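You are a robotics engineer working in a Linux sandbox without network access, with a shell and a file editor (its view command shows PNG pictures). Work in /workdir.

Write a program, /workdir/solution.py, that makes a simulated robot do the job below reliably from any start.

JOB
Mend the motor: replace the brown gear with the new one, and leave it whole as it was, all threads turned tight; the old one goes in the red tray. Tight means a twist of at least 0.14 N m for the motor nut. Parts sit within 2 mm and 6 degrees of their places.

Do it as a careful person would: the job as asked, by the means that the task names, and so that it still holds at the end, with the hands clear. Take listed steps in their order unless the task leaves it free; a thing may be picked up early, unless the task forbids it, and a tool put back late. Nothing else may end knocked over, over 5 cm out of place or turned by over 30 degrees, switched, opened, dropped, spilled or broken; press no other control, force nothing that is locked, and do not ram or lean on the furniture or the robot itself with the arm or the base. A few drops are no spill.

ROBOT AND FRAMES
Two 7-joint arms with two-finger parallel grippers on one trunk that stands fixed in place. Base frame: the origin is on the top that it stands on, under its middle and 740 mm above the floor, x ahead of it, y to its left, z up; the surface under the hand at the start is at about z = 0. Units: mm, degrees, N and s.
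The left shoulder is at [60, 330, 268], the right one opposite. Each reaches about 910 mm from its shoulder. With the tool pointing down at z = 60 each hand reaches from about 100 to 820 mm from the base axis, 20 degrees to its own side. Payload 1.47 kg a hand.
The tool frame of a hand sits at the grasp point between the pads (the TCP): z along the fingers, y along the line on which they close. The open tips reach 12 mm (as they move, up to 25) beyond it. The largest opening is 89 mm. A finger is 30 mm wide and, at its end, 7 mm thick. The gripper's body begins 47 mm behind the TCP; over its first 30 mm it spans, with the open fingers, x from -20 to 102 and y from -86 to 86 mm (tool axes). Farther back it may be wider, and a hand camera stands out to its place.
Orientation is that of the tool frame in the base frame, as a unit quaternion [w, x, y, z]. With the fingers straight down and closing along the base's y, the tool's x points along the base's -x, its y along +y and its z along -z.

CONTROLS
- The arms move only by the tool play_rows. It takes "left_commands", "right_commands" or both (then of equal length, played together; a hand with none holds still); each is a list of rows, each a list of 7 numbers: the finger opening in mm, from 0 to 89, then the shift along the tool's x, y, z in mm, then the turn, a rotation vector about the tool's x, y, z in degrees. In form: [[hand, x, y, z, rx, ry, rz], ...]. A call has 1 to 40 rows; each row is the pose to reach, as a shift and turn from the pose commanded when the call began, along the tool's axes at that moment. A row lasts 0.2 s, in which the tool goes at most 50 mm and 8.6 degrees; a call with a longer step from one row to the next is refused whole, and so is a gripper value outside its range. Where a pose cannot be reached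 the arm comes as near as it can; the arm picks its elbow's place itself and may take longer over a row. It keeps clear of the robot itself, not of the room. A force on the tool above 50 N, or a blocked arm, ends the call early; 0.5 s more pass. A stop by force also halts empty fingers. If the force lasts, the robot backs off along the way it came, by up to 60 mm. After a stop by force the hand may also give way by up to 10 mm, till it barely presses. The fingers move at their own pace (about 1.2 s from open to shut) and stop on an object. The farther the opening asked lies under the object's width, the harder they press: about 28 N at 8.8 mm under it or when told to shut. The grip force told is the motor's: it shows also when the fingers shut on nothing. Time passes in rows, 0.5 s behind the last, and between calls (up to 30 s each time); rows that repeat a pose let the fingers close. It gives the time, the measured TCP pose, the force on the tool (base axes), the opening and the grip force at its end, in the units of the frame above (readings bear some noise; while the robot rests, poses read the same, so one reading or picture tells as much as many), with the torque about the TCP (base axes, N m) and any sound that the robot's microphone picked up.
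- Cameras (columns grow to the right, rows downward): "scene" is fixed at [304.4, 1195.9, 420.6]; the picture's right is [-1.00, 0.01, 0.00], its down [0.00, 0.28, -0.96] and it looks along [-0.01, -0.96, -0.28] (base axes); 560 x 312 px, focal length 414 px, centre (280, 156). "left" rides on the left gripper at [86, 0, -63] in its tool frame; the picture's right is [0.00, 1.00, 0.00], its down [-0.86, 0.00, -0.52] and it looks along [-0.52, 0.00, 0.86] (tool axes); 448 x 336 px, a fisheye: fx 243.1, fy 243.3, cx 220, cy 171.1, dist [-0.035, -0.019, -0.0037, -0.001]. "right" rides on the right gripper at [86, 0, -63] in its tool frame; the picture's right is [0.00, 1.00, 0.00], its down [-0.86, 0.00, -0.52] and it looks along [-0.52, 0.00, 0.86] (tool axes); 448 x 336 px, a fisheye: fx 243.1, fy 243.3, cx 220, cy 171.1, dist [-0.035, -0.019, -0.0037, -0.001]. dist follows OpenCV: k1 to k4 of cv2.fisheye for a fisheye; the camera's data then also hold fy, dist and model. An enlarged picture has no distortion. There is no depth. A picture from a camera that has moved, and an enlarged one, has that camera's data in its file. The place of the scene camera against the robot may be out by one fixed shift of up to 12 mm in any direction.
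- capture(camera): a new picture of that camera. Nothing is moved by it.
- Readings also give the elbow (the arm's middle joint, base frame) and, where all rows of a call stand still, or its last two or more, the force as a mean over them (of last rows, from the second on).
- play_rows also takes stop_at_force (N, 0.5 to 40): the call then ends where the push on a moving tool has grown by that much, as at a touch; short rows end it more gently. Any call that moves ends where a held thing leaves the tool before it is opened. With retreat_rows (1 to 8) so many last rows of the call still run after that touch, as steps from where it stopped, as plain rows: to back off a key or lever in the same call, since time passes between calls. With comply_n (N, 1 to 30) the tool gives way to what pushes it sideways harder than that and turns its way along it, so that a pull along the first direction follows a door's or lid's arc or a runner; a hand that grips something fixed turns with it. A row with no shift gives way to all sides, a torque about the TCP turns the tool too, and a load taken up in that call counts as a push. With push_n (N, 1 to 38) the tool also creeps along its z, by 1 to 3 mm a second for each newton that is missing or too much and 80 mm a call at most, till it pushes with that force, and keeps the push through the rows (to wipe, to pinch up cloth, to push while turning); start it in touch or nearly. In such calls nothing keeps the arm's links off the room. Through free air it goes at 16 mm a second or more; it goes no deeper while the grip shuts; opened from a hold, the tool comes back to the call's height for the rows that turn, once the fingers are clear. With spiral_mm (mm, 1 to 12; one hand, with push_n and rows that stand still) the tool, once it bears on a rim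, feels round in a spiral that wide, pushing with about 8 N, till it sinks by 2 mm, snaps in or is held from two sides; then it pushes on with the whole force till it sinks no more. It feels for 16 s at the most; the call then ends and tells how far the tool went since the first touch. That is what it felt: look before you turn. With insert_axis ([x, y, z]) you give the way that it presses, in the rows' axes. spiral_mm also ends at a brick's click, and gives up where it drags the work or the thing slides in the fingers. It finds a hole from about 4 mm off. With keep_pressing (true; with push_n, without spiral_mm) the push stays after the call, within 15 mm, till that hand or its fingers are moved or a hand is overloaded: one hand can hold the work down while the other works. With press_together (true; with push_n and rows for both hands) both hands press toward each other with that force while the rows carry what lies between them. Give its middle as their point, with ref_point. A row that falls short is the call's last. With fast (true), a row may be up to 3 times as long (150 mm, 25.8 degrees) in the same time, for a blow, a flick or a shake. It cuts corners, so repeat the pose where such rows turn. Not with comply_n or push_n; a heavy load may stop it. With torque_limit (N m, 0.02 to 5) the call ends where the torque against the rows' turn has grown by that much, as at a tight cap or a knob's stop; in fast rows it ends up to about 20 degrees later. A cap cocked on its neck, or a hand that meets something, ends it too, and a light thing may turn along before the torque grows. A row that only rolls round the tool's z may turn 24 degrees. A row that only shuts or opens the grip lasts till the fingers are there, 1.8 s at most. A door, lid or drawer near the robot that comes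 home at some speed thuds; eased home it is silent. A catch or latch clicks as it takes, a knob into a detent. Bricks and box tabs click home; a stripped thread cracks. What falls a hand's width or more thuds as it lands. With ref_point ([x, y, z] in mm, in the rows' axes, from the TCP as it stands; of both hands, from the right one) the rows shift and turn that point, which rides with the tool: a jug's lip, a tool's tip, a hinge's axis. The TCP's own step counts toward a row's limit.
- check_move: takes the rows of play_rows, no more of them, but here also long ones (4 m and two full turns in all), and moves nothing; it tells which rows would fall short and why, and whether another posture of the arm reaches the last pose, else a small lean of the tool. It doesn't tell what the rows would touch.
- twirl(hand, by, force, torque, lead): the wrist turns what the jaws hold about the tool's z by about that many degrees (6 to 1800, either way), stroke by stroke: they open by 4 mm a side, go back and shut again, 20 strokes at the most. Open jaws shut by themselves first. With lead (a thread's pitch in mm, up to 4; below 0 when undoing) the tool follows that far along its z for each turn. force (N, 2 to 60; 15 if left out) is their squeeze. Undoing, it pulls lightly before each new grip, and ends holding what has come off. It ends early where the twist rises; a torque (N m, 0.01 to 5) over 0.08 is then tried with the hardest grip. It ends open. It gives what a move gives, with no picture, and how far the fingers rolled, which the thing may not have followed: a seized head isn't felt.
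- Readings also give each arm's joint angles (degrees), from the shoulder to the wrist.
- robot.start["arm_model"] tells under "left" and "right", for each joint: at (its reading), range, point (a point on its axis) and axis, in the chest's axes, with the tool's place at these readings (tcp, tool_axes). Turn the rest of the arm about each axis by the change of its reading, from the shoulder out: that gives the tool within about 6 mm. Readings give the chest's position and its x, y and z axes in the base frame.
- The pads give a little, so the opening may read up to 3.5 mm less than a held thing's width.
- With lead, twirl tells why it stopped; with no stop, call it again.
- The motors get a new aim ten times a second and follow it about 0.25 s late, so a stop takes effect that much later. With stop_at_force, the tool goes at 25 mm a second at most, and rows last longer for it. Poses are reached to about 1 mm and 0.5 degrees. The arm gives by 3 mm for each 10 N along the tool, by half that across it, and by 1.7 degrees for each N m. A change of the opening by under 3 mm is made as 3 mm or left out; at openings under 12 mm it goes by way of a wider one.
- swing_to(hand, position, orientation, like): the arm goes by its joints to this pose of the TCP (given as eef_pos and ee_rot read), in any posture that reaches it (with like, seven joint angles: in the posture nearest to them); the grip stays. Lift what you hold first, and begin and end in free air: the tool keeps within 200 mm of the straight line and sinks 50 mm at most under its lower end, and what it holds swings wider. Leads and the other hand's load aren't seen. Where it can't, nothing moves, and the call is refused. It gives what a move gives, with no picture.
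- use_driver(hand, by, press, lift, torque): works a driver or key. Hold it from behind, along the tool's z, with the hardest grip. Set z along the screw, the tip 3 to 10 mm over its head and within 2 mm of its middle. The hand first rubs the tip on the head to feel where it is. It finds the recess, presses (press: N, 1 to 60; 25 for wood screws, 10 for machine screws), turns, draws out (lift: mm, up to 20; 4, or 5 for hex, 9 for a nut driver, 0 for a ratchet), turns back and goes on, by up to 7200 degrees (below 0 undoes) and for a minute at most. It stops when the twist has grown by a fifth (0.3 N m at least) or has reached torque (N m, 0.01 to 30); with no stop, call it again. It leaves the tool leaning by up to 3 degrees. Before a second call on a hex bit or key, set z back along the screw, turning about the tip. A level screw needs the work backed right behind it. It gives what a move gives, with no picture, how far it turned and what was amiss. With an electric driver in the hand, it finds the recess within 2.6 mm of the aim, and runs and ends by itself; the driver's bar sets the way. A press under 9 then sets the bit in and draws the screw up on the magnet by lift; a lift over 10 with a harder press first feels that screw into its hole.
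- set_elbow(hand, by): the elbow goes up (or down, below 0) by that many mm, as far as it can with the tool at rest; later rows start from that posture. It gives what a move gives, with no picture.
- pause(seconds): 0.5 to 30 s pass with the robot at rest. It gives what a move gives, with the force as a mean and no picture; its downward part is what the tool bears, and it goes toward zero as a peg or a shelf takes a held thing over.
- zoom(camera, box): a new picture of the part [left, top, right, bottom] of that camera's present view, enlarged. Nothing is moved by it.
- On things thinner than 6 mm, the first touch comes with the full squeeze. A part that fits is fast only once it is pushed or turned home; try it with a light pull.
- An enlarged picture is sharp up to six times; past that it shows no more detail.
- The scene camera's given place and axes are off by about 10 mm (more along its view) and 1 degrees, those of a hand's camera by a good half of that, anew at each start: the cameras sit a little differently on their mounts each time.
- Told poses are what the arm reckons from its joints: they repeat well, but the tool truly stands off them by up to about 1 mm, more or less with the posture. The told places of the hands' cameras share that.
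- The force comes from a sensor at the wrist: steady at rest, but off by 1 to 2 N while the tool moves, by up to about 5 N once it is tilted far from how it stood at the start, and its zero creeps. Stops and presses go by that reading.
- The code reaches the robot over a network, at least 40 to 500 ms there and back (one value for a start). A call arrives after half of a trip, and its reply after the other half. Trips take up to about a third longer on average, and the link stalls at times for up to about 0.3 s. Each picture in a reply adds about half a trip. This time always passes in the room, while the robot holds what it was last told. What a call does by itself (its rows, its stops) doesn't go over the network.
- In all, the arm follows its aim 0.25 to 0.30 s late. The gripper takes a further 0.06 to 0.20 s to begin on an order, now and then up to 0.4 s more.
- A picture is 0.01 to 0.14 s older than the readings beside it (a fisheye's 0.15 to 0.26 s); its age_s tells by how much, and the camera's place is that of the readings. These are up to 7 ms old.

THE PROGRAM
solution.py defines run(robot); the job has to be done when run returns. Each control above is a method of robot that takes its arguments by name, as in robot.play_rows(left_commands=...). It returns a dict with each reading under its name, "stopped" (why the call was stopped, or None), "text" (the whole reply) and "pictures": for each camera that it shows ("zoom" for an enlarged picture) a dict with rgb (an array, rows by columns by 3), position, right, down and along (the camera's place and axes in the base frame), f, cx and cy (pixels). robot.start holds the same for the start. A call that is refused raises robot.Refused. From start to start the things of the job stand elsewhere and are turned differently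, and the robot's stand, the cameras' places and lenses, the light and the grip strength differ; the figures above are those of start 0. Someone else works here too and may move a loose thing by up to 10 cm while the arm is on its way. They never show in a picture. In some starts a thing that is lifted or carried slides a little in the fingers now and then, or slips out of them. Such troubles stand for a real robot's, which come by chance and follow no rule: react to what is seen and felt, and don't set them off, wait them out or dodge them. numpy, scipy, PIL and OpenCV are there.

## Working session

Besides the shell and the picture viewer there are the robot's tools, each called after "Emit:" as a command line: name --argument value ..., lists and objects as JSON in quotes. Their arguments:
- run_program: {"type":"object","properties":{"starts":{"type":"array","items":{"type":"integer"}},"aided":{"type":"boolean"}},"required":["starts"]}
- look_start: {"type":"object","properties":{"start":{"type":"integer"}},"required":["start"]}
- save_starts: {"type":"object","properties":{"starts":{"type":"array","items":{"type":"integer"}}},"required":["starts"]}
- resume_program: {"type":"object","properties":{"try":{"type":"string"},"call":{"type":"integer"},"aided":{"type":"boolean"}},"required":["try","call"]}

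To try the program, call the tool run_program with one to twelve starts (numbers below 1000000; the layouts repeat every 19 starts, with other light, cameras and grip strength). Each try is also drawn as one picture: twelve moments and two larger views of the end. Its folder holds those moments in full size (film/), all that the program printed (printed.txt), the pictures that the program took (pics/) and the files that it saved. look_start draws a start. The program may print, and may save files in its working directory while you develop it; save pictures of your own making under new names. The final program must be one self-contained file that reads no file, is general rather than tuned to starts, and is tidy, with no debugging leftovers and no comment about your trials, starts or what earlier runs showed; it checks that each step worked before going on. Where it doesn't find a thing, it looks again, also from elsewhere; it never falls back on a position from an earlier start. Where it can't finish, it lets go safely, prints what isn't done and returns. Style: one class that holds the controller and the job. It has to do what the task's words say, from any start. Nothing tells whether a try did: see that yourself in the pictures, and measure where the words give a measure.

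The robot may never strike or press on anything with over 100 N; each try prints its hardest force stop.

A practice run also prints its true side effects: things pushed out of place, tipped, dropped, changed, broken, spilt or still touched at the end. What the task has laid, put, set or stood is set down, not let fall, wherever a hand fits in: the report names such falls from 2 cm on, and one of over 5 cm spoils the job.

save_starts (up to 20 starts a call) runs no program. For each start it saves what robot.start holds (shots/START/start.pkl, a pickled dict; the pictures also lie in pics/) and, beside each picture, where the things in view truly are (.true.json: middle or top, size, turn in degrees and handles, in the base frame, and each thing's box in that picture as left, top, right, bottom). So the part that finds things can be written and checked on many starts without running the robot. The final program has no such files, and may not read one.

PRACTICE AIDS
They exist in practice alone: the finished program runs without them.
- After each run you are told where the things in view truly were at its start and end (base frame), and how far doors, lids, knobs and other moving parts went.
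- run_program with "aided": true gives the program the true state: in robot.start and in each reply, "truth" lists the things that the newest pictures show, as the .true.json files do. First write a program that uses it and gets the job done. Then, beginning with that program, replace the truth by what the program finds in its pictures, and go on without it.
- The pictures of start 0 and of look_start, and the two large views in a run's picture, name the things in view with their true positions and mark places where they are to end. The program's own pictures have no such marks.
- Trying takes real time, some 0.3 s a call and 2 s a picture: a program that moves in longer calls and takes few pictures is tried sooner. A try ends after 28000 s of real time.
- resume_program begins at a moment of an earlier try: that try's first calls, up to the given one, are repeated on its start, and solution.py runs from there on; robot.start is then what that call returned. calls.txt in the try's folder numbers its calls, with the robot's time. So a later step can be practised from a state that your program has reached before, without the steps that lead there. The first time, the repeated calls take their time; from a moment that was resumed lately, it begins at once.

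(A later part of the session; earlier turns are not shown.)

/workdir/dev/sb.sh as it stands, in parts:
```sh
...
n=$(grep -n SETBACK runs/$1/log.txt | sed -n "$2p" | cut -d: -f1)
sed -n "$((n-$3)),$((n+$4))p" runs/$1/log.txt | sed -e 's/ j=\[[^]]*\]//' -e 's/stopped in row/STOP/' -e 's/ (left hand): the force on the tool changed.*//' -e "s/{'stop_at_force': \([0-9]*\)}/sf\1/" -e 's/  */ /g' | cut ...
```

Emit:
run_program --starts '[200,201,202,203,204,205,206,207,208,209]' --aided true

```text
start 200: the program ran to its end; ended at 642 s after 283 calls; force stops 0; side effects: none; picture: runs/035_start200/film.png
truly, at the start (base frame, mm): gear middle [416.0, 426.0, 26.0], turned -135.0 degrees; motor shell middle [227.0, 190.0, 83.0], turned -135.0 degrees; red axle washer middle [227.0, 190.0, 124.0], turned -135.0 degrees; motor nut middle [227.0, 190.0, 134.0], turned -135.0 degrees; red tray top [504.0, 479.0, 16.0], turned -135.0 degrees; hub motor leaflet middle [466.0, 73.0, 133.0], turned -135.0 degrees; motor core middle [227.0, 190.0, 74.0], turned -135.0 degrees; motor parts board middle [373.0, 291.0, 10.0], turned -135.0 degrees; red tray middle [504.0, 479.0, 24.0], turned -135.0 degrees
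truly, at the end (base frame, mm): gear middle [208.0, 209.0, 81.0], turned -135.0 degrees; gear middle [220.0, 164.0, 81.0], turned -135.0 degrees; gear middle [253.0, 197.0, 81.0], turned -133.0 degrees; blue gear retainer middle [331.0, 189.0, 19.0], turned 25.0 degrees; axle bearing middle [412.0, 279.0, 16.0], turned -134.0 degrees; motor shell middle [295.0, 478.0, 39.0], turned -134.0 degrees; red axle washer middle [445.0, 314.0, 15.0], turned -133.0 degrees; motor nut middle [368.0, 296.0, 20.0], turned 17.0 degrees; brown gear middle [505.0, 477.0, 22.0], turned -135.0 degrees; red tray top [504.0, 479.0, 16.0], turned -135.0 degrees; hub motor leaflet middle [466.0, 73.0, 133.0], turned -135.0 degrees; motor core middle [227.0, 190.0, 74.0], turned -135.0 degrees; motor parts board middle [373.0, 291.0, 10.0], turned -135.0 degrees
Setback: the retainer slipped out of the fingers
Setback: the retainer could not be gripped
Setback: the retainer could not be gripped
Setback: the retainer could not be gripped
Setback: the retainer could not be gripped
Setback: the retainer could not be gripped
Setback: the retainer could not be gripped
Setback: the retainer could not be gripped
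Setback: the retainer could not be gripped
Setback: the retainer could not be gripped
Not done: put on retainer, put on bearing, put on shell, put on washer, put on nut, check on brown gear

start 201: the program ran to its end; ended at 616 s after 286 calls; force stops 0; side effects: none; picture: runs/035_start201/film.png
truly, at the start (base frame, mm): gear middle [416.0, 426.0, 26.0], turned -135.0 degrees; motor shell middle [227.0, 190.0, 83.0], turned -135.0 degrees; red axle washer middle [227.0, 190.0, 124.0], turned -135.0 degrees; motor nut middle [227.0, 190.0, 134.0], turned -135.0 degrees; red tray top [504.0, 479.0, 16.0], turned -135.0 degrees; hub motor leaflet middle [437.0, 47.0, 133.0], turned -135.0 degrees; red tray middle [504.0, 479.0, 24.0], turned -135.0 degrees; motor parts board middle [373.0, 291.0, 10.0], turned -135.0 degrees; motor core middle [227.0, 190.0, 74.0], turned -135.0 degrees
truly, at the end (base frame, mm): motor shell middle [228.0, 189.0, 83.0], turned -135.0 degrees; red axle washer middle [227.0, 189.0, 124.0], turned -134.0 degrees; motor nut middle [227.0, 190.0, 134.0], turned 28.0 degrees; brown gear middle [504.0, 478.0, 22.0], turned -135.0 degrees; red tray top [504.0, 479.0, 16.0], turned -135.0 degrees; red tray middle [504.0, 479.0, 24.0], turned -135.0 degrees; motor parts board middle [373.0, 291.0, 10.0], turned -135.0 degrees
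The motor is mended.

start 202: the program ran to its end; ended at 614 s after 287 calls; force stops 0; side effects: none; picture: runs/035_start202/film.png
truly, at the start (base frame, mm): gear middle [416.0, 497.0, 26.0], turned -135.0 degrees; motor shell middle [227.0, 261.0, 83.0], turned -135.0 degrees; red axle washer middle [227.0, 261.0, 124.0], turned -135.0 degrees; motor nut middle [227.0, 261.0, 134.0], turned -135.0 degrees; red tray top [504.0, 550.0, 16.0], turned -135.0 degrees; hub motor leaflet middle [400.0, 86.0, 133.0], turned -136.0 degrees; red tray middle [504.0, 550.0, 24.0], turned -135.0 degrees; motor parts board middle [373.0, 362.0, 10.0], turned -135.0 degrees; motor core middle [227.0, 261.0, 74.0], turned -135.0 degrees
truly, at the end (base frame, mm): motor shell middle [228.0, 261.0, 83.0], turned -135.0 degrees; red axle washer middle [227.0, 261.0, 124.0], turned -136.0 degrees; motor nut middle [227.0, 261.0, 134.0], turned 48.0 degrees; brown gear middle [505.0, 548.0, 22.0], turned -135.0 degrees; red tray top [504.0, 550.0, 16.0], turned -135.0 degrees; red tray middle [504.0, 550.0, 24.0], turned -135.0 degrees; motor parts board middle [374.0, 362.0, 10.0], turned -135.0 degrees
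The motor is mended.

start 203: the program ran to its end; ended at 641 s after 307 calls; force stops 0; side effects: none; picture: runs/035_start203/film.png
truly, at the start (base frame, mm): gear middle [451.0, 532.0, 26.0], turned -135.0 degrees; motor shell middle [262.0, 296.0, 83.0], turned -135.0 degrees; red axle washer middle [262.0, 296.0, 124.0], turned -135.0 degrees; motor nut middle [262.0, 296.0, 134.0], turned -135.0 degrees; red tray top [539.0, 585.0, 16.0], turned -135.0 degrees; motor core middle [262.0, 296.0, 74.0], turned -135.0 degrees; hub motor leaflet middle [476.0, 167.0, 133.0], turned -136.0 degrees; motor parts board middle [409.0, 398.0, 10.0], turned -135.0 degrees
truly, at the end (base frame, mm): motor shell middle [263.0, 296.0, 83.0], turned -135.0 degrees; red axle washer middle [263.0, 296.0, 124.0], turned -136.0 degrees; motor nut middle [262.0, 296.0, 134.0], turned -2.0 degrees; brown gear middle [539.0, 584.0, 22.0], turned -135.0 degrees; red tray top [539.0, 585.0, 16.0], turned -135.0 degrees; red tray middle [539.0, 585.0, 24.0], turned -135.0 degrees; motor parts board middle [409.0, 397.0, 10.0], turned -135.0 degrees
Setback: the nut has shifted in the fingers
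The motor is mended.

start 204: the program ran to its end; ended at 618 s after 306 calls; force stops 0; side effects: none; picture: runs/035_start204/film.png
truly, at the start (base frame, mm): gear middle [416.0, 426.0, 26.0], turned -135.0 degrees; motor shell middle [227.0, 190.0, 83.0], turned -135.0 degrees; red axle washer middle [227.0, 190.0, 124.0], turned -135.0 degrees; motor nut middle [227.0, 190.0, 134.0], turned -135.0 degrees; red tray top [504.0, 479.0, 16.0], turned -135.0 degrees; hub motor leaflet middle [438.0, 44.0, 133.0], turned -136.0 degrees; motor core middle [227.0, 190.0, 74.0], turned -135.0 degrees; red tray middle [504.0, 479.0, 24.0], turned -135.0 degrees
truly, at the end (base frame, mm): motor shell middle [226.0, 191.0, 83.0], turned -135.0 degrees; red axle washer middle [227.0, 191.0, 124.0], turned -134.0 degrees; motor nut middle [227.0, 190.0, 134.0], turned 27.0 degrees; brown gear middle [505.0, 479.0, 22.0], turned -135.0 degrees; red tray top [504.0, 479.0, 16.0], turned -135.0 degrees; red tray middle [504.0, 479.0, 24.0], turned -135.0 degrees; motor parts board middle [373.0, 292.0, 10.0], turned -135.0 degrees
Setback: the bearing slipped out of the fingers
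The motor is mended.

start 205: the program ran to its end; ended at 565 s after 285 calls; force stops 0; side effects: none; picture: runs/035_start205/film.png
truly, at the start (base frame, mm): gear middle [451.0, 532.0, 26.0], turned -135.0 degrees; motor shell middle [262.0, 296.0, 83.0], turned -135.0 degrees; red axle washer middle [262.0, 296.0, 124.0], turned -135.0 degrees; motor nut middle [262.0, 296.0, 134.0], turned -135.0 degrees; red tray top [539.0, 585.0, 16.0], turned -135.0 degrees; hub motor leaflet middle [459.0, 140.0, 133.0], turned -135.0 degrees; motor parts board middle [409.0, 398.0, 10.0], turned -135.0 degrees; red tray middle [539.0, 585.0, 24.0], turned -135.0 degrees; motor core middle [262.0, 296.0, 74.0], turned -135.0 degrees
truly, at the end (base frame, mm): motor shell middle [262.0, 296.0, 83.0], turned -135.0 degrees; red axle washer middle [262.0, 296.0, 124.0], turned -134.0 degrees; motor nut middle [262.0, 296.0, 134.0], turned 60.0 degrees; brown gear middle [540.0, 584.0, 22.0], turned -135.0 degrees; red tray top [539.0, 585.0, 16.0], turned -135.0 degrees; red tray middle [539.0, 585.0, 24.0], turned -135.0 degrees; motor parts board middle [409.0, 397.0, 10.0], turned -135.0 degrees
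The motor is mended.

start 206: the program ran to its end; ended at 784 s after 355 calls; force stops 0; side effects: none; picture: runs/035_start206/film.png
truly, at the start (base frame, mm): gear middle [416.0, 426.0, 26.0], turned -135.0 degrees; motor shell middle [227.0, 190.0, 83.0], turned -135.0 degrees; red axle washer middle [227.0, 190.0, 124.0], turned -135.0 degrees; motor nut middle [227.0, 190.0, 134.0], turned -135.0 degrees; red tray top [504.0, 479.0, 16.0], turned -135.0 degrees; hub motor leaflet middle [438.0, 40.0, 133.0], turned -137.0 degrees; red tray middle [504.0, 479.0, 24.0], turned -135.0 degrees; motor parts board middle [373.0, 291.0, 10.0], turned -135.0 degrees; motor core middle [227.0, 190.0, 74.0], turned -135.0 degrees
truly, at the end (base frame, mm): motor shell middle [227.0, 190.0, 83.0], turned -135.0 degrees; red axle washer middle [227.0, 190.0, 124.0], turned -134.0 degrees; motor nut middle [227.0, 190.0, 134.0], turned 30.0 degrees; brown gear middle [508.0, 479.0, 22.0], turned -133.0 degrees; red tray top [504.0, 479.0, 16.0], turned -135.0 degrees; red tray middle [504.0, 479.0, 24.0], turned -135.0 degrees; motor parts board middle [373.0, 291.0, 10.0], turned -135.0 degrees
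Setback: the washer slipped out of the fingers
Setback: the brown gear slipped out of the fingers
Setback: the retainer slipped out of the fingers
Setback: the retainer has shifted in the fingers
Setback: the bearing slipped out of the fingers
The motor is mended.

start 207: the program ran to its end; ended at 653 s after 296 calls; force stops 0; side effects: none; picture: runs/035_start207/film.png
truly, at the start (base frame, mm): gear middle [416.0, 497.0, 26.0], turned -135.0 degrees; motor shell middle [227.0, 261.0, 83.0], turned -135.0 degrees; red axle washer middle [227.0, 261.0, 124.0], turned -135.0 degrees; motor nut middle [227.0, 261.0, 134.0], turned -135.0 degrees; red tray top [504.0, 550.0, 16.0], turned -135.0 degrees; hub motor leaflet middle [458.0, 135.0, 133.0], turned -134.0 degrees; motor core middle [227.0, 261.0, 74.0], turned -135.0 degrees; motor parts board middle [373.0, 362.0, 10.0], turned -135.0 degrees
truly, at the end (base frame, mm): motor shell middle [227.0, 261.0, 83.0], turned -134.0 degrees; red axle washer middle [227.0, 261.0, 124.0], turned -135.0 degrees; motor nut middle [227.0, 261.0, 134.0], turned 43.0 degrees; brown gear middle [505.0, 549.0, 22.0], turned -135.0 degrees; red tray top [504.0, 550.0, 16.0], turned -135.0 degrees; red tray middle [504.0, 550.0, 24.0], turned -135.0 degrees; motor parts board middle [373.0, 362.0, 10.0], turned -135.0 degrees
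The motor is mended.

start 208: the program ran to its end; ended at 713 s after 310 calls; force stops 0; side effects: none; picture: runs/035_start208/film.png
truly, at the start (base frame, mm): gear middle [416.0, 426.0, 26.0], turned -135.0 degrees; motor shell middle [227.0, 190.0, 83.0], turned -135.0 degrees; red axle washer middle [227.0, 190.0, 124.0], turned -135.0 degrees; motor nut middle [227.0, 190.0, 134.0], turned -135.0 degrees; red tray top [504.0, 479.0, 16.0], turned -135.0 degrees; hub motor leaflet middle [441.0, 40.0, 133.0], turned -137.0 degrees; motor core middle [227.0, 190.0, 74.0], turned -135.0 degrees; red tray middle [504.0, 479.0, 24.0], turned -135.0 degrees
truly, at the end (base frame, mm): motor shell middle [226.0, 190.0, 83.0], turned -135.0 degrees; red axle washer middle [226.0, 190.0, 124.0], turned -135.0 degrees; motor nut middle [227.0, 190.0, 134.0], turned 27.0 degrees; brown gear middle [504.0, 478.0, 22.0], turned -135.0 degrees; red tray top [504.0, 479.0, 16.0], turned -135.0 degrees; red tray middle [504.0, 479.0, 24.0], turned -135.0 degrees; motor parts board middle [373.0, 291.0, 10.0], turned -135.0 degrees
Setback: the bearing could not be gripped
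Setback: the bearing slipped out of the fingers
The motor is mended.

start 209: the program ran to its end; ended at 581 s after 286 calls; force stops 0; side effects: none; picture: runs/035_start209/film.png
truly, at the start (base frame, mm): gear middle [416.0, 497.0, 26.0], turned -135.0 degrees; motor shell middle [227.0, 261.0, 83.0], turned -135.0 degrees; red axle washer middle [227.0, 261.0, 124.0], turned -135.0 degrees; motor nut middle [227.0, 261.0, 134.0], turned -135.0 degrees; red tray top [504.0, 550.0, 16.0], turned -135.0 degrees; hub motor leaflet middle [363.0, 42.0, 133.0], turned -134.0 degrees; red tray middle [504.0, 550.0, 24.0], turned -135.0 degrees; motor parts board middle [373.0, 362.0, 10.0], turned -135.0 degrees; motor core middle [227.0, 261.0, 74.0], turned -135.0 degrees
truly, at the end (base frame, mm): motor shell middle [227.0, 260.0, 83.0], turned -135.0 degrees; red axle washer middle [227.0, 260.0, 124.0], turned -136.0 degrees; motor nut middle [227.0, 260.0, 134.0], turned 48.0 degrees; brown gear middle [506.0, 549.0, 22.0], turned -135.0 degrees; red tray top [504.0, 549.0, 16.0], turned -135.0 degrees; red tray middle [504.0, 549.0, 24.0], turned -135.0 degrees; motor parts board middle [373.0, 362.0, 10.0], turned -135.0 degrees; hub motor leaflet middle [363.0, 42.0, 133.0], turned -134.0 degrees
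The motor is mended.
```

```bash
cd /workdir; n=$(grep -n "retainer slipped" runs/035_start200/log.txt | head -1 | cut -d: -f1); sed -n "$((n-4)),$((n+120))p" runs/035_start200/log.txt | sed -e 's/ j=\[[^]]*\]//' -e 's/stopped in row/STOP/' -e 's/ (left hand): the force on the tool changed.*//' -e "s/{'stop_at_force': \([0-9]*\)}/sf\1/" -e 's/  */ /g' | cut -c1-150
```

```text
#160 t=364.0 play p=[361.8, 227.1, 44.9] y=-110.4 F=[-0.5, -0.4, -0.3] Mz=0.0 w=20.5 
#161 t=366.8 play p=[217.6, 165.4, 182.2] y=-111.5 F=[-0.4, 0.0, -0.3] Mz=-0.02 w=0.0 STOP 11 (left hand): the held thing left the tool; the commanded
#162 t=368.1 paus {'seconds': 0.5} p=[217.6, 165.4, 182.0] y=-111.5 F=[-0.4, 0.0, -0.2] Mz=-0.01 w=0.0 
#163 t=369.7 play p=[217.8, 165.4, 182.0] y=-111.5 F=[-0.2, -0.2, -0.5] Mz=-0.01 w=28.8 
 SETBACK the retainer slipped out of the fingers
#164 t=370.8 play p=[217.8, 165.5, 182.0] y=-111.5 F=[-0.3, -0.3, -0.3] Mz=-0.01 w=28.8 
#165 t=372.0 swin {'position': [217.6, 165.4, 182.2]} p=[217.8, 165.5, 182.0] y=-111.5 F=[-0.2, -0.3, -0.5] Mz=-0.01 w=28.8 
#166 t=374.1 play p=[289.9, 196.5, 177.1] y=-156.5 F=[-0.6, -0.1, -0.1] Mz=-0.02 w=28.8 
#167 zoom gear [253.0, 197.0, 81.0] y-133.0 t0; blue gear retainer [331.0, 189.0, 19.0] y25.0 t180
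 fit retainer loose=0 share=0.12 [299. 188.89 12. -80.18 0. 0. ] [ 9.26 -7.43 0. 24.92 0. 0. ]
 fit retainer loose=1 share=0.19 [300.71 189.83 24.37 -80.29 -1.74 4.49] [10.97 -6.48 12.37 24.81 -1.74 4.49]
#168 t=376.1 play p=[289.7, 196.0, 240.0] y=-156.5 F=[-0.3, -0.3, -0.3] Mz=-0.01 w=28.8 
#169 t=377.9 swin {'position': [262.02788986070016, 167.4653592214031, 340.0]} p=[261.8, 167.6, 340.6] y=-133.8 F=[-0.4, 0.1, -0.6] Mz=-0.03 w=28.8 
#170 t=379.9 play p=[261.9, 167.6, 340.4] y=-133.9 F=[-0.3, 0.2, -0.5] Mz=-0.03 w=88.8 
#171 zoom gear [208.0, 209.0, 81.0] y-135.0 t0; gear [220.0, 164.0, 81.0] y-135.0 t0
 search retainer [289.74 196.31] [ 0.87 332.94 181.91 12. ] [ 0.32 348.54 203.51 12. ] [ 0.31 343.74 157.31 12. ] [ 0.31 305.34 186.71 35. ]
#172 zoom 
 fit retainer loose=1 share=0.85 [ 332.52 182.52 22.1 -125.5 -4.62 -2.7 ] [-0.41 0.61 10.1 0.45 -4.62 -2.7 ]
#173 t=386.6 play p=[332.3, 182.6, 177.2] y=-132.1 F=[-0.3, -0.1, -0.5] Mz=-0.01 w=30.8 
#174 zoom 
 fit retainer loose=0 share=0.49 [ 332.81 182.57 22.1 -125.49 0. 0. ] [0.29 0.05 0. 0.01 0. 0. ]
 fit retainer loose=1 share=0.54 [ 333.12 183. 23.43 -125.3 -0.79 -0.99] [0.59 0.48 1.32 0.2 3.83 1.72]
#175 zoom 
 upturned [-0.02 -0.01 0.01 0.05 0.14 0.18 0.19 0.22 0.25 0.25 0.26 0.26]
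#176 t=391.3 play p=[321.1, 207.3, 177.2] y=-65.6 F=[-0.2, -0.2, -0.4] Mz=-0.02 w=27.5 
#177 t=397.7 play sf5 p=[322.0, 207.2, 50.6] y=-65.5 F=[-0.6, 0.6, 0.7] Mz=-0.02 w=27.5 STOP 27
#178 t=399.5 play p=[321.1, 207.1, 95.5] y=-65.6 F=[-0.4, -0.1, -0.6] Mz=-0.03 w=24.8 
 SETBACK the retainer could not be gripped
#179 t=402.7 play p=[289.4, 196.8, 176.6] y=-156.5 F=[-0.3, 0.0, -0.4] Mz=-0.01 w=30.8 
#180 zoom 
 fit retainer loose=0 share=0.12 [ 293.6 199.28 12. -105.34 0. 0. ] [ 3.87 2.97 0. -0.23 0. 0. ]
 fit retainer loose=1 share=0.17 [ 295.19 201.9 24.55 -109.02 -3.14 2.57] [ 5.45 5.58 12.55 -3.91 -3.14 2.57]
#181 t=404.5 play p=[289.4, 196.9, 239.4] y=-156.5 F=[-0.9, 0.2, -0.5] Mz=-0.02 w=30.8 
#182 t=406.1 swin {'position': [262.02788986070016, 167.4653592214031, 340.0]} p=[262.0, 167.7, 339.8] y=-133.7 F=[-0.3, 0.5, -0.7] Mz=-0.03 w=30.8 
#183 t=408.2 play p=[261.9, 167.5, 340.0] y=-133.9 F=[-0.3, 0.5, -0.4] Mz=-0.03 w=88.8 
#184 zoom 
 search retainer [289.74 196.31] [ 0.88 332.94 181.31 12. ] [ 0.33 348.54 203.51 12. ] [ 0.31 343.74 156.71 12. ] [ 0.31 305.34 186.11 35. ]
#185 zoom 
 fit retainer loose=1 share=0.84 [ 332.71 182.42 21.79 -125.48 -4.6 -2.79] [-0.23 1.11 9.79 0.46 -4.6 -2.79]
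#186 t=414.7 play p=[332.7, 182.1, 176.8] y=-131.7 F=[-0.4, -0.1, -0.2] Mz=-0.01 w=30.0 
#187 zoom 
 fit retainer loose=0 share=0.49 [ 332.8 182.41 21.79 -125.52 0. 0. ] [ 0.09 -0.01 0. -0.03 0. 0. ]
 fit retainer loose=1 share=0.55 [ 333.16 182.94 23.39 -125.25 -1.05 -1.26] [0.45 0.52 1.6 0.23 3.55 1.53]
#188 zoom 
 upturned [-0.03 -0.01 0.01 0.07 0.16 0.18 0.19 0.22 0.25 0.25 0.26 0.26]
#189 t=419.4 play p=[321.3, 207.2, 176.9] y=-65.6 F=[-0.6, 0.3, -0.4] Mz=-0.02 w=27.2 
#190 t=425.8 play sf5 p=[321.4, 207.2, 50.8] y=-65.6 F=[-0.5, 0.4, 1.1] Mz=-0.02 w=27.2 STOP 27
#191 t=427.7 play p=[321.3, 206.4, 95.6] y=-65.6 F=[-0.1, 0.0, -0.8] Mz=-0.02 w=24.0 
 SETBACK the retainer could not be gripped
#192 t=430.7 play p=[290.0, 197.3, 176.3] y=-156.6 F=[-0.3, 0.3, -0.4] Mz=-0.01 w=30.0 
#193 zoom 
 fit retainer loose=0 share=0.14 [298.84 188.86 12. -80.21 0. 0. ] [ 9.1 -7.45 0. 24.89 0. 0. ]
 fit retainer loose=1 share=0.20 [300.87 189.73 24.12 -79.94 -0.95 2.42] [11.13 -6.59 12.12 25.17 -0.95 2.42]
#194 t=432.6 play p=[289.3, 196.5, 240.2] y=-156.6 F=[-0.2, -0.1, -0.5] Mz=-0.01 w=30.0 
#195 t=434.2 swin {'position': [262.02788986070016, 167.4653592214031, 340.0]} p=[261.6, 166.9, 339.9] y=-133.7 F=[-0.3, 0.3, -0.7] Mz=-0.03 w=30.0 
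#196 t=436.1 play p=[261.8, 167.0, 339.7] y=-133.8 F=[-0.2, 0.3, -0.8] Mz=-0.02 w=88.8 
#197 zoom 
 search retainer [289.74 196.31] [ 0.87 332.34 181.31 12. ] [ 0.32 348.54 203.51 12. ] [ 0.32 343.74 156.71 12. ] [ 0.32 305.34 186.11 35. ]
#198 zoom 
 fit retainer loose=1 share=0.85 [ 332.41 182.34 21.83 -125.51 -4.53 -2.74] [ 0.07 1.03 9.83 0.43 -4.53 -2.74]
#199 t=442.5 play p=[331.9, 182.6, 177.0] y=-131.7 F=[0.1, 0.4, -0.7] Mz=-0.02 w=29.5 
#200 zoom 
 fit retainer loose=0 share=0.42 [ 332.57 182.54 21.83 -125.5 0. 0. ] [0.16 0.2 0. 0.01 0. 0. ]
 fit retainer loose=1 share=0.53 [ 332.95 183.07 23.44 -125.33 -0.97 -0.9 ] [0.54 0.73 1.61 0.18 3.56 1.85]
#201 zoom 
 upturned [-0.02 -0.01 0. 0.03 0.13 0.18 0.19 0.22 0.25 0.26 0.26 0.26]
#202 t=447.2 play p=[321.4, 207.1, 177.1] y=-65.3 F=[-0.1, 0.2, -0.5] Mz=-0.02 w=29.5 
#203 t=453.5 play sf5 p=[322.1, 207.2, 50.5] y=-65.3 F=[0.1, 0.2, 0.7] Mz=-0.02 w=27.2 STOP 27
#204 t=455.4 play p=[320.8, 207.1, 95.3] y=-65.3 F=[-0.3, 0.1, -1.0] Mz=-0.02 w=24.5 
 SETBACK the retainer could not be gripped
#205 t=458.5 play p=[290.2, 196.9, 176.9] y=-156.3 F=[0.3, 0.4, -0.4] Mz=-0.02 w=30.5 
#206 zoom 
 fit retainer loose=0 share=0.13 [298.67 189. 12. -80.23 0. 0. ] [ 8.94 -7.31 0. 24.88 0. 0. ]
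 fit retainer loose=1 share=0.20 [300.76 189.71 24.91 -79.59 -2.96 3.89] [11.03 -6.6 12.91 25.52 -2.96 3.89]
#207 t=460.4 play p=[289.7, 196.5, 239.8] y=-156.3 F=[0.2, 0.2, -0.5] Mz=-0.01 w=30.5 
#208 t=462.0 swin {'position': [262.02788986070016, 167.4653592214031, 340.0]} p=[261.8, 167.2, 340.2] y=-133.9 F=[0.1, 0.3, -0.8] Mz=-0.02 w=30.5 
#209 t=464.1 play p=[261.9, 167.1, 340.2] y=-133.9 F=[-0.1, 0.7, -0.8] Mz=-0.03 w=88.8 
#210 zoom 
 search retainer [289.74 196.31] [ 0.88 332.94 181.31 12. ] [ 0.32 348.54 203.51 12. ] [ 0.32 343.74 156.71 12. ] [ 0.31 305.94 184.31 12. ]
#211 zoom 
 fit retainer loose=1 share=0.83 [ 332.63 182.49 21.93 -125.5 -4.83 -2.9 ] [-0.31 1.18 9.93 0.44 -4.83 -2.9 ]
#212 t=470.8 play p=[332.8, 182.6, 176.7] y=-132.0 F=[-0.1, 0.4, -0.3] Mz=-0.01 w=30.5 
#213 zoom 
 fit retainer loose=0 share=0.46 [ 332.7 182.33 21.93 -125.52 0. 0. ] [ 0.07 -0.16 0. -0.02 0. 0. ]
 fit retainer loose=1 share=0.54 [ 333.09 182.88 23.57 -125.32 -1.12 -1.2 ] [0.46 0.38 1.63 0.19 3.7 1.69]
#214 zoom 
 upturned [-0.02 -0.01 0.01 0.05 0.13 0.18 0.19 0.22 0.25 0.25 0.26 0.26]
#215 t=475.6 play p=[321.2, 206.7, 177.5] y=-65.6 F=[-0.5, 0.1, -0.4] Mz=0.0 w=27.5 
#216 t=482.0 play sf5 p=[321.4, 206.9, 50.8] y=-65.5 F=[-0.3, 0.6, 0.4] Mz=-0.01 w=27.5 STOP 27
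#217 t=483.8 play p=[321.0, 206.8, 95.9] y=-65.5 F=[-0.5, 0.7, -0.5] Mz=-0.04 w=24.5 
 SETBACK the retainer could not be gripped
#218 t=486.8 play p=[289.5, 196.7, 176.7] y=-156.5 F=[-0.3, 0.7, -0.4] Mz=-0.02 w=30.5 
#219 zoom 
 fit retainer loose=0 share=0.14 [298.82 189.03 12. -80.23 0. 0. ] [ 9.09 -7.28 0. 24.87 0. 0. ]
 fit retainer loose=1 share=0.20 [300.92 189.76 25.01 -79.59 -2.97 3.61] [11.19 -6.55 13.01 25.51 -2.97 3.61]
#220 t=488.8 play p=[289.3, 196.3, 239.5] y=-156.3 F=[-0.2, 0.4, -0.6] Mz=-0.01 w=30.5 
#221 t=490.4 swin {'position': [262.02788986070016, 167.4653592214031, 340.0]} p=[261.8, 167.3, 340.0] y=-133.9 F=[-0.3, 0.9, -0.8] Mz=-0.04 w=30.5 
#222 t=492.2 play p=[262.0, 167.4, 339.8] y=-134.0 F=[-0.3, 0.8, -0.9] Mz=-0.04 w=88.8 
#223 zoom 
 search retainer [289.74 196.31] [ 0.88 332.34 181.31 12. ] [ 0.33 343.74 156.71 12. ] [ 0.32 348.54 203.51 12. ] [ 0.32 305.34 186.11 35. ]
#224 zoom 
 fit retainer loose=1 share=0.84 [ 332.58 182.44 21.94 -125.52 -4.54 -2.77] [ 0.25 1.13 9.94 0.42 -4.54 -2.77]
#225 t=499.1 play p=[332.0, 182.5, 176.3] y=-132.1 F=[-0.1, 0.4, -0.5] Mz=-0.01 w=30.5 
#226 zoom 
 fit retainer loose=0 share=0.48 [ 332.7 182.47 21.94 -125.52 0. 0. ] [ 0.12 0.03 0. -0. 0. 0. ]
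 fit retainer loose=1 share=0.54 [ 333.02 182.95 23.39 -125.34 -0.88 -1. ] [0.44 0.51 1.45 0.19 3.66 1.78]
#227 zoom 
 upturned [-0.02 -0.01 0. 0.05 0.14 0.18 0.19 0.22 0.24 0.25 0.26 0.26]
#228 t=504.9 play p=[316.4, 161.0, 176.8] y=54.4 F=[-0.5, 0.5, -0.4] Mz=0.0 w=27.5 
#229 t=511.3 play sf5 p=[317.4, 160.6, 48.5] y=54.5 F=[-0.1, 0.1, 0.5] Mz=-0.01 w=27.5 STOP 27
#230 t=513.2 play p=[317.1, 160.9, 93.9] y=54.5 F=[-0.2, 0.5, -0.8] Mz=-0.02 w=24.5 
 SETBACK the retainer could not be gripped
#231 t=518.5 play p=[289.3, 196.6, 177.4] y=-156.5 F=[-0.2, 0.6, -0.3] Mz=-0.03 w=30.5 
#232 zoom gear [253.0, 197.0, 81.0] y-132.0 t0
 fit retainer loose=0 share=0.13 [298.86 188.83 12. -80.23 0. 0. ] [ 9.13 -7.48 0. 24.87 0. 0. ]
 fit retainer loose=1 share=0.20 [301.01 189.53 25.36 -79.51 -3.33 3.67] [11.27 -6.78 13.36 25.59 -3.33 3.67]
#233 t=520.6 play p=[289.5, 196.7, 239.8] y=-156.5 F=[-0.3, 0.3, -0.6] Mz=-0.02 w=30.5 
#234 t=522.2 swin {'position': [262.02788986070016, 167.4653592214031, 340.0]} p=[261.3, 167.5, 340.1] y=-133.8 F=[-0.1, 0.6, -0.7] Mz=-0.03 w=30.5 
#235 t=524.2 play p=[261.5, 167.6, 339.9] y=-133.8 F=[0.0, 0.7, -0.8] Mz=-0.03 w=88.5 
#236 zoom 
 search retainer [289.74 196.31] [ 0.87 332.94 181.31 12. ] [ 0.32 343.74 156.71 12. ] [ 0.32 348.54 203.51 12. ] [ 0.32 305.34 186.11 35. ]
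#237 zoom 
 fit retainer loose=1 share=0.84 [ 332.53 182.25 21.47 -125.51 -4.65 -2.8 ] [-0.41 0.94 9.47 0.44 -4.65 -2.8 ]
#238 t=533.0 play p=[332.1, 182.4, 177.0] y=-41.8 F=[-0.3, 0.4, -0.4] Mz=-0.01 w=30.8 
#239 zoom 
```

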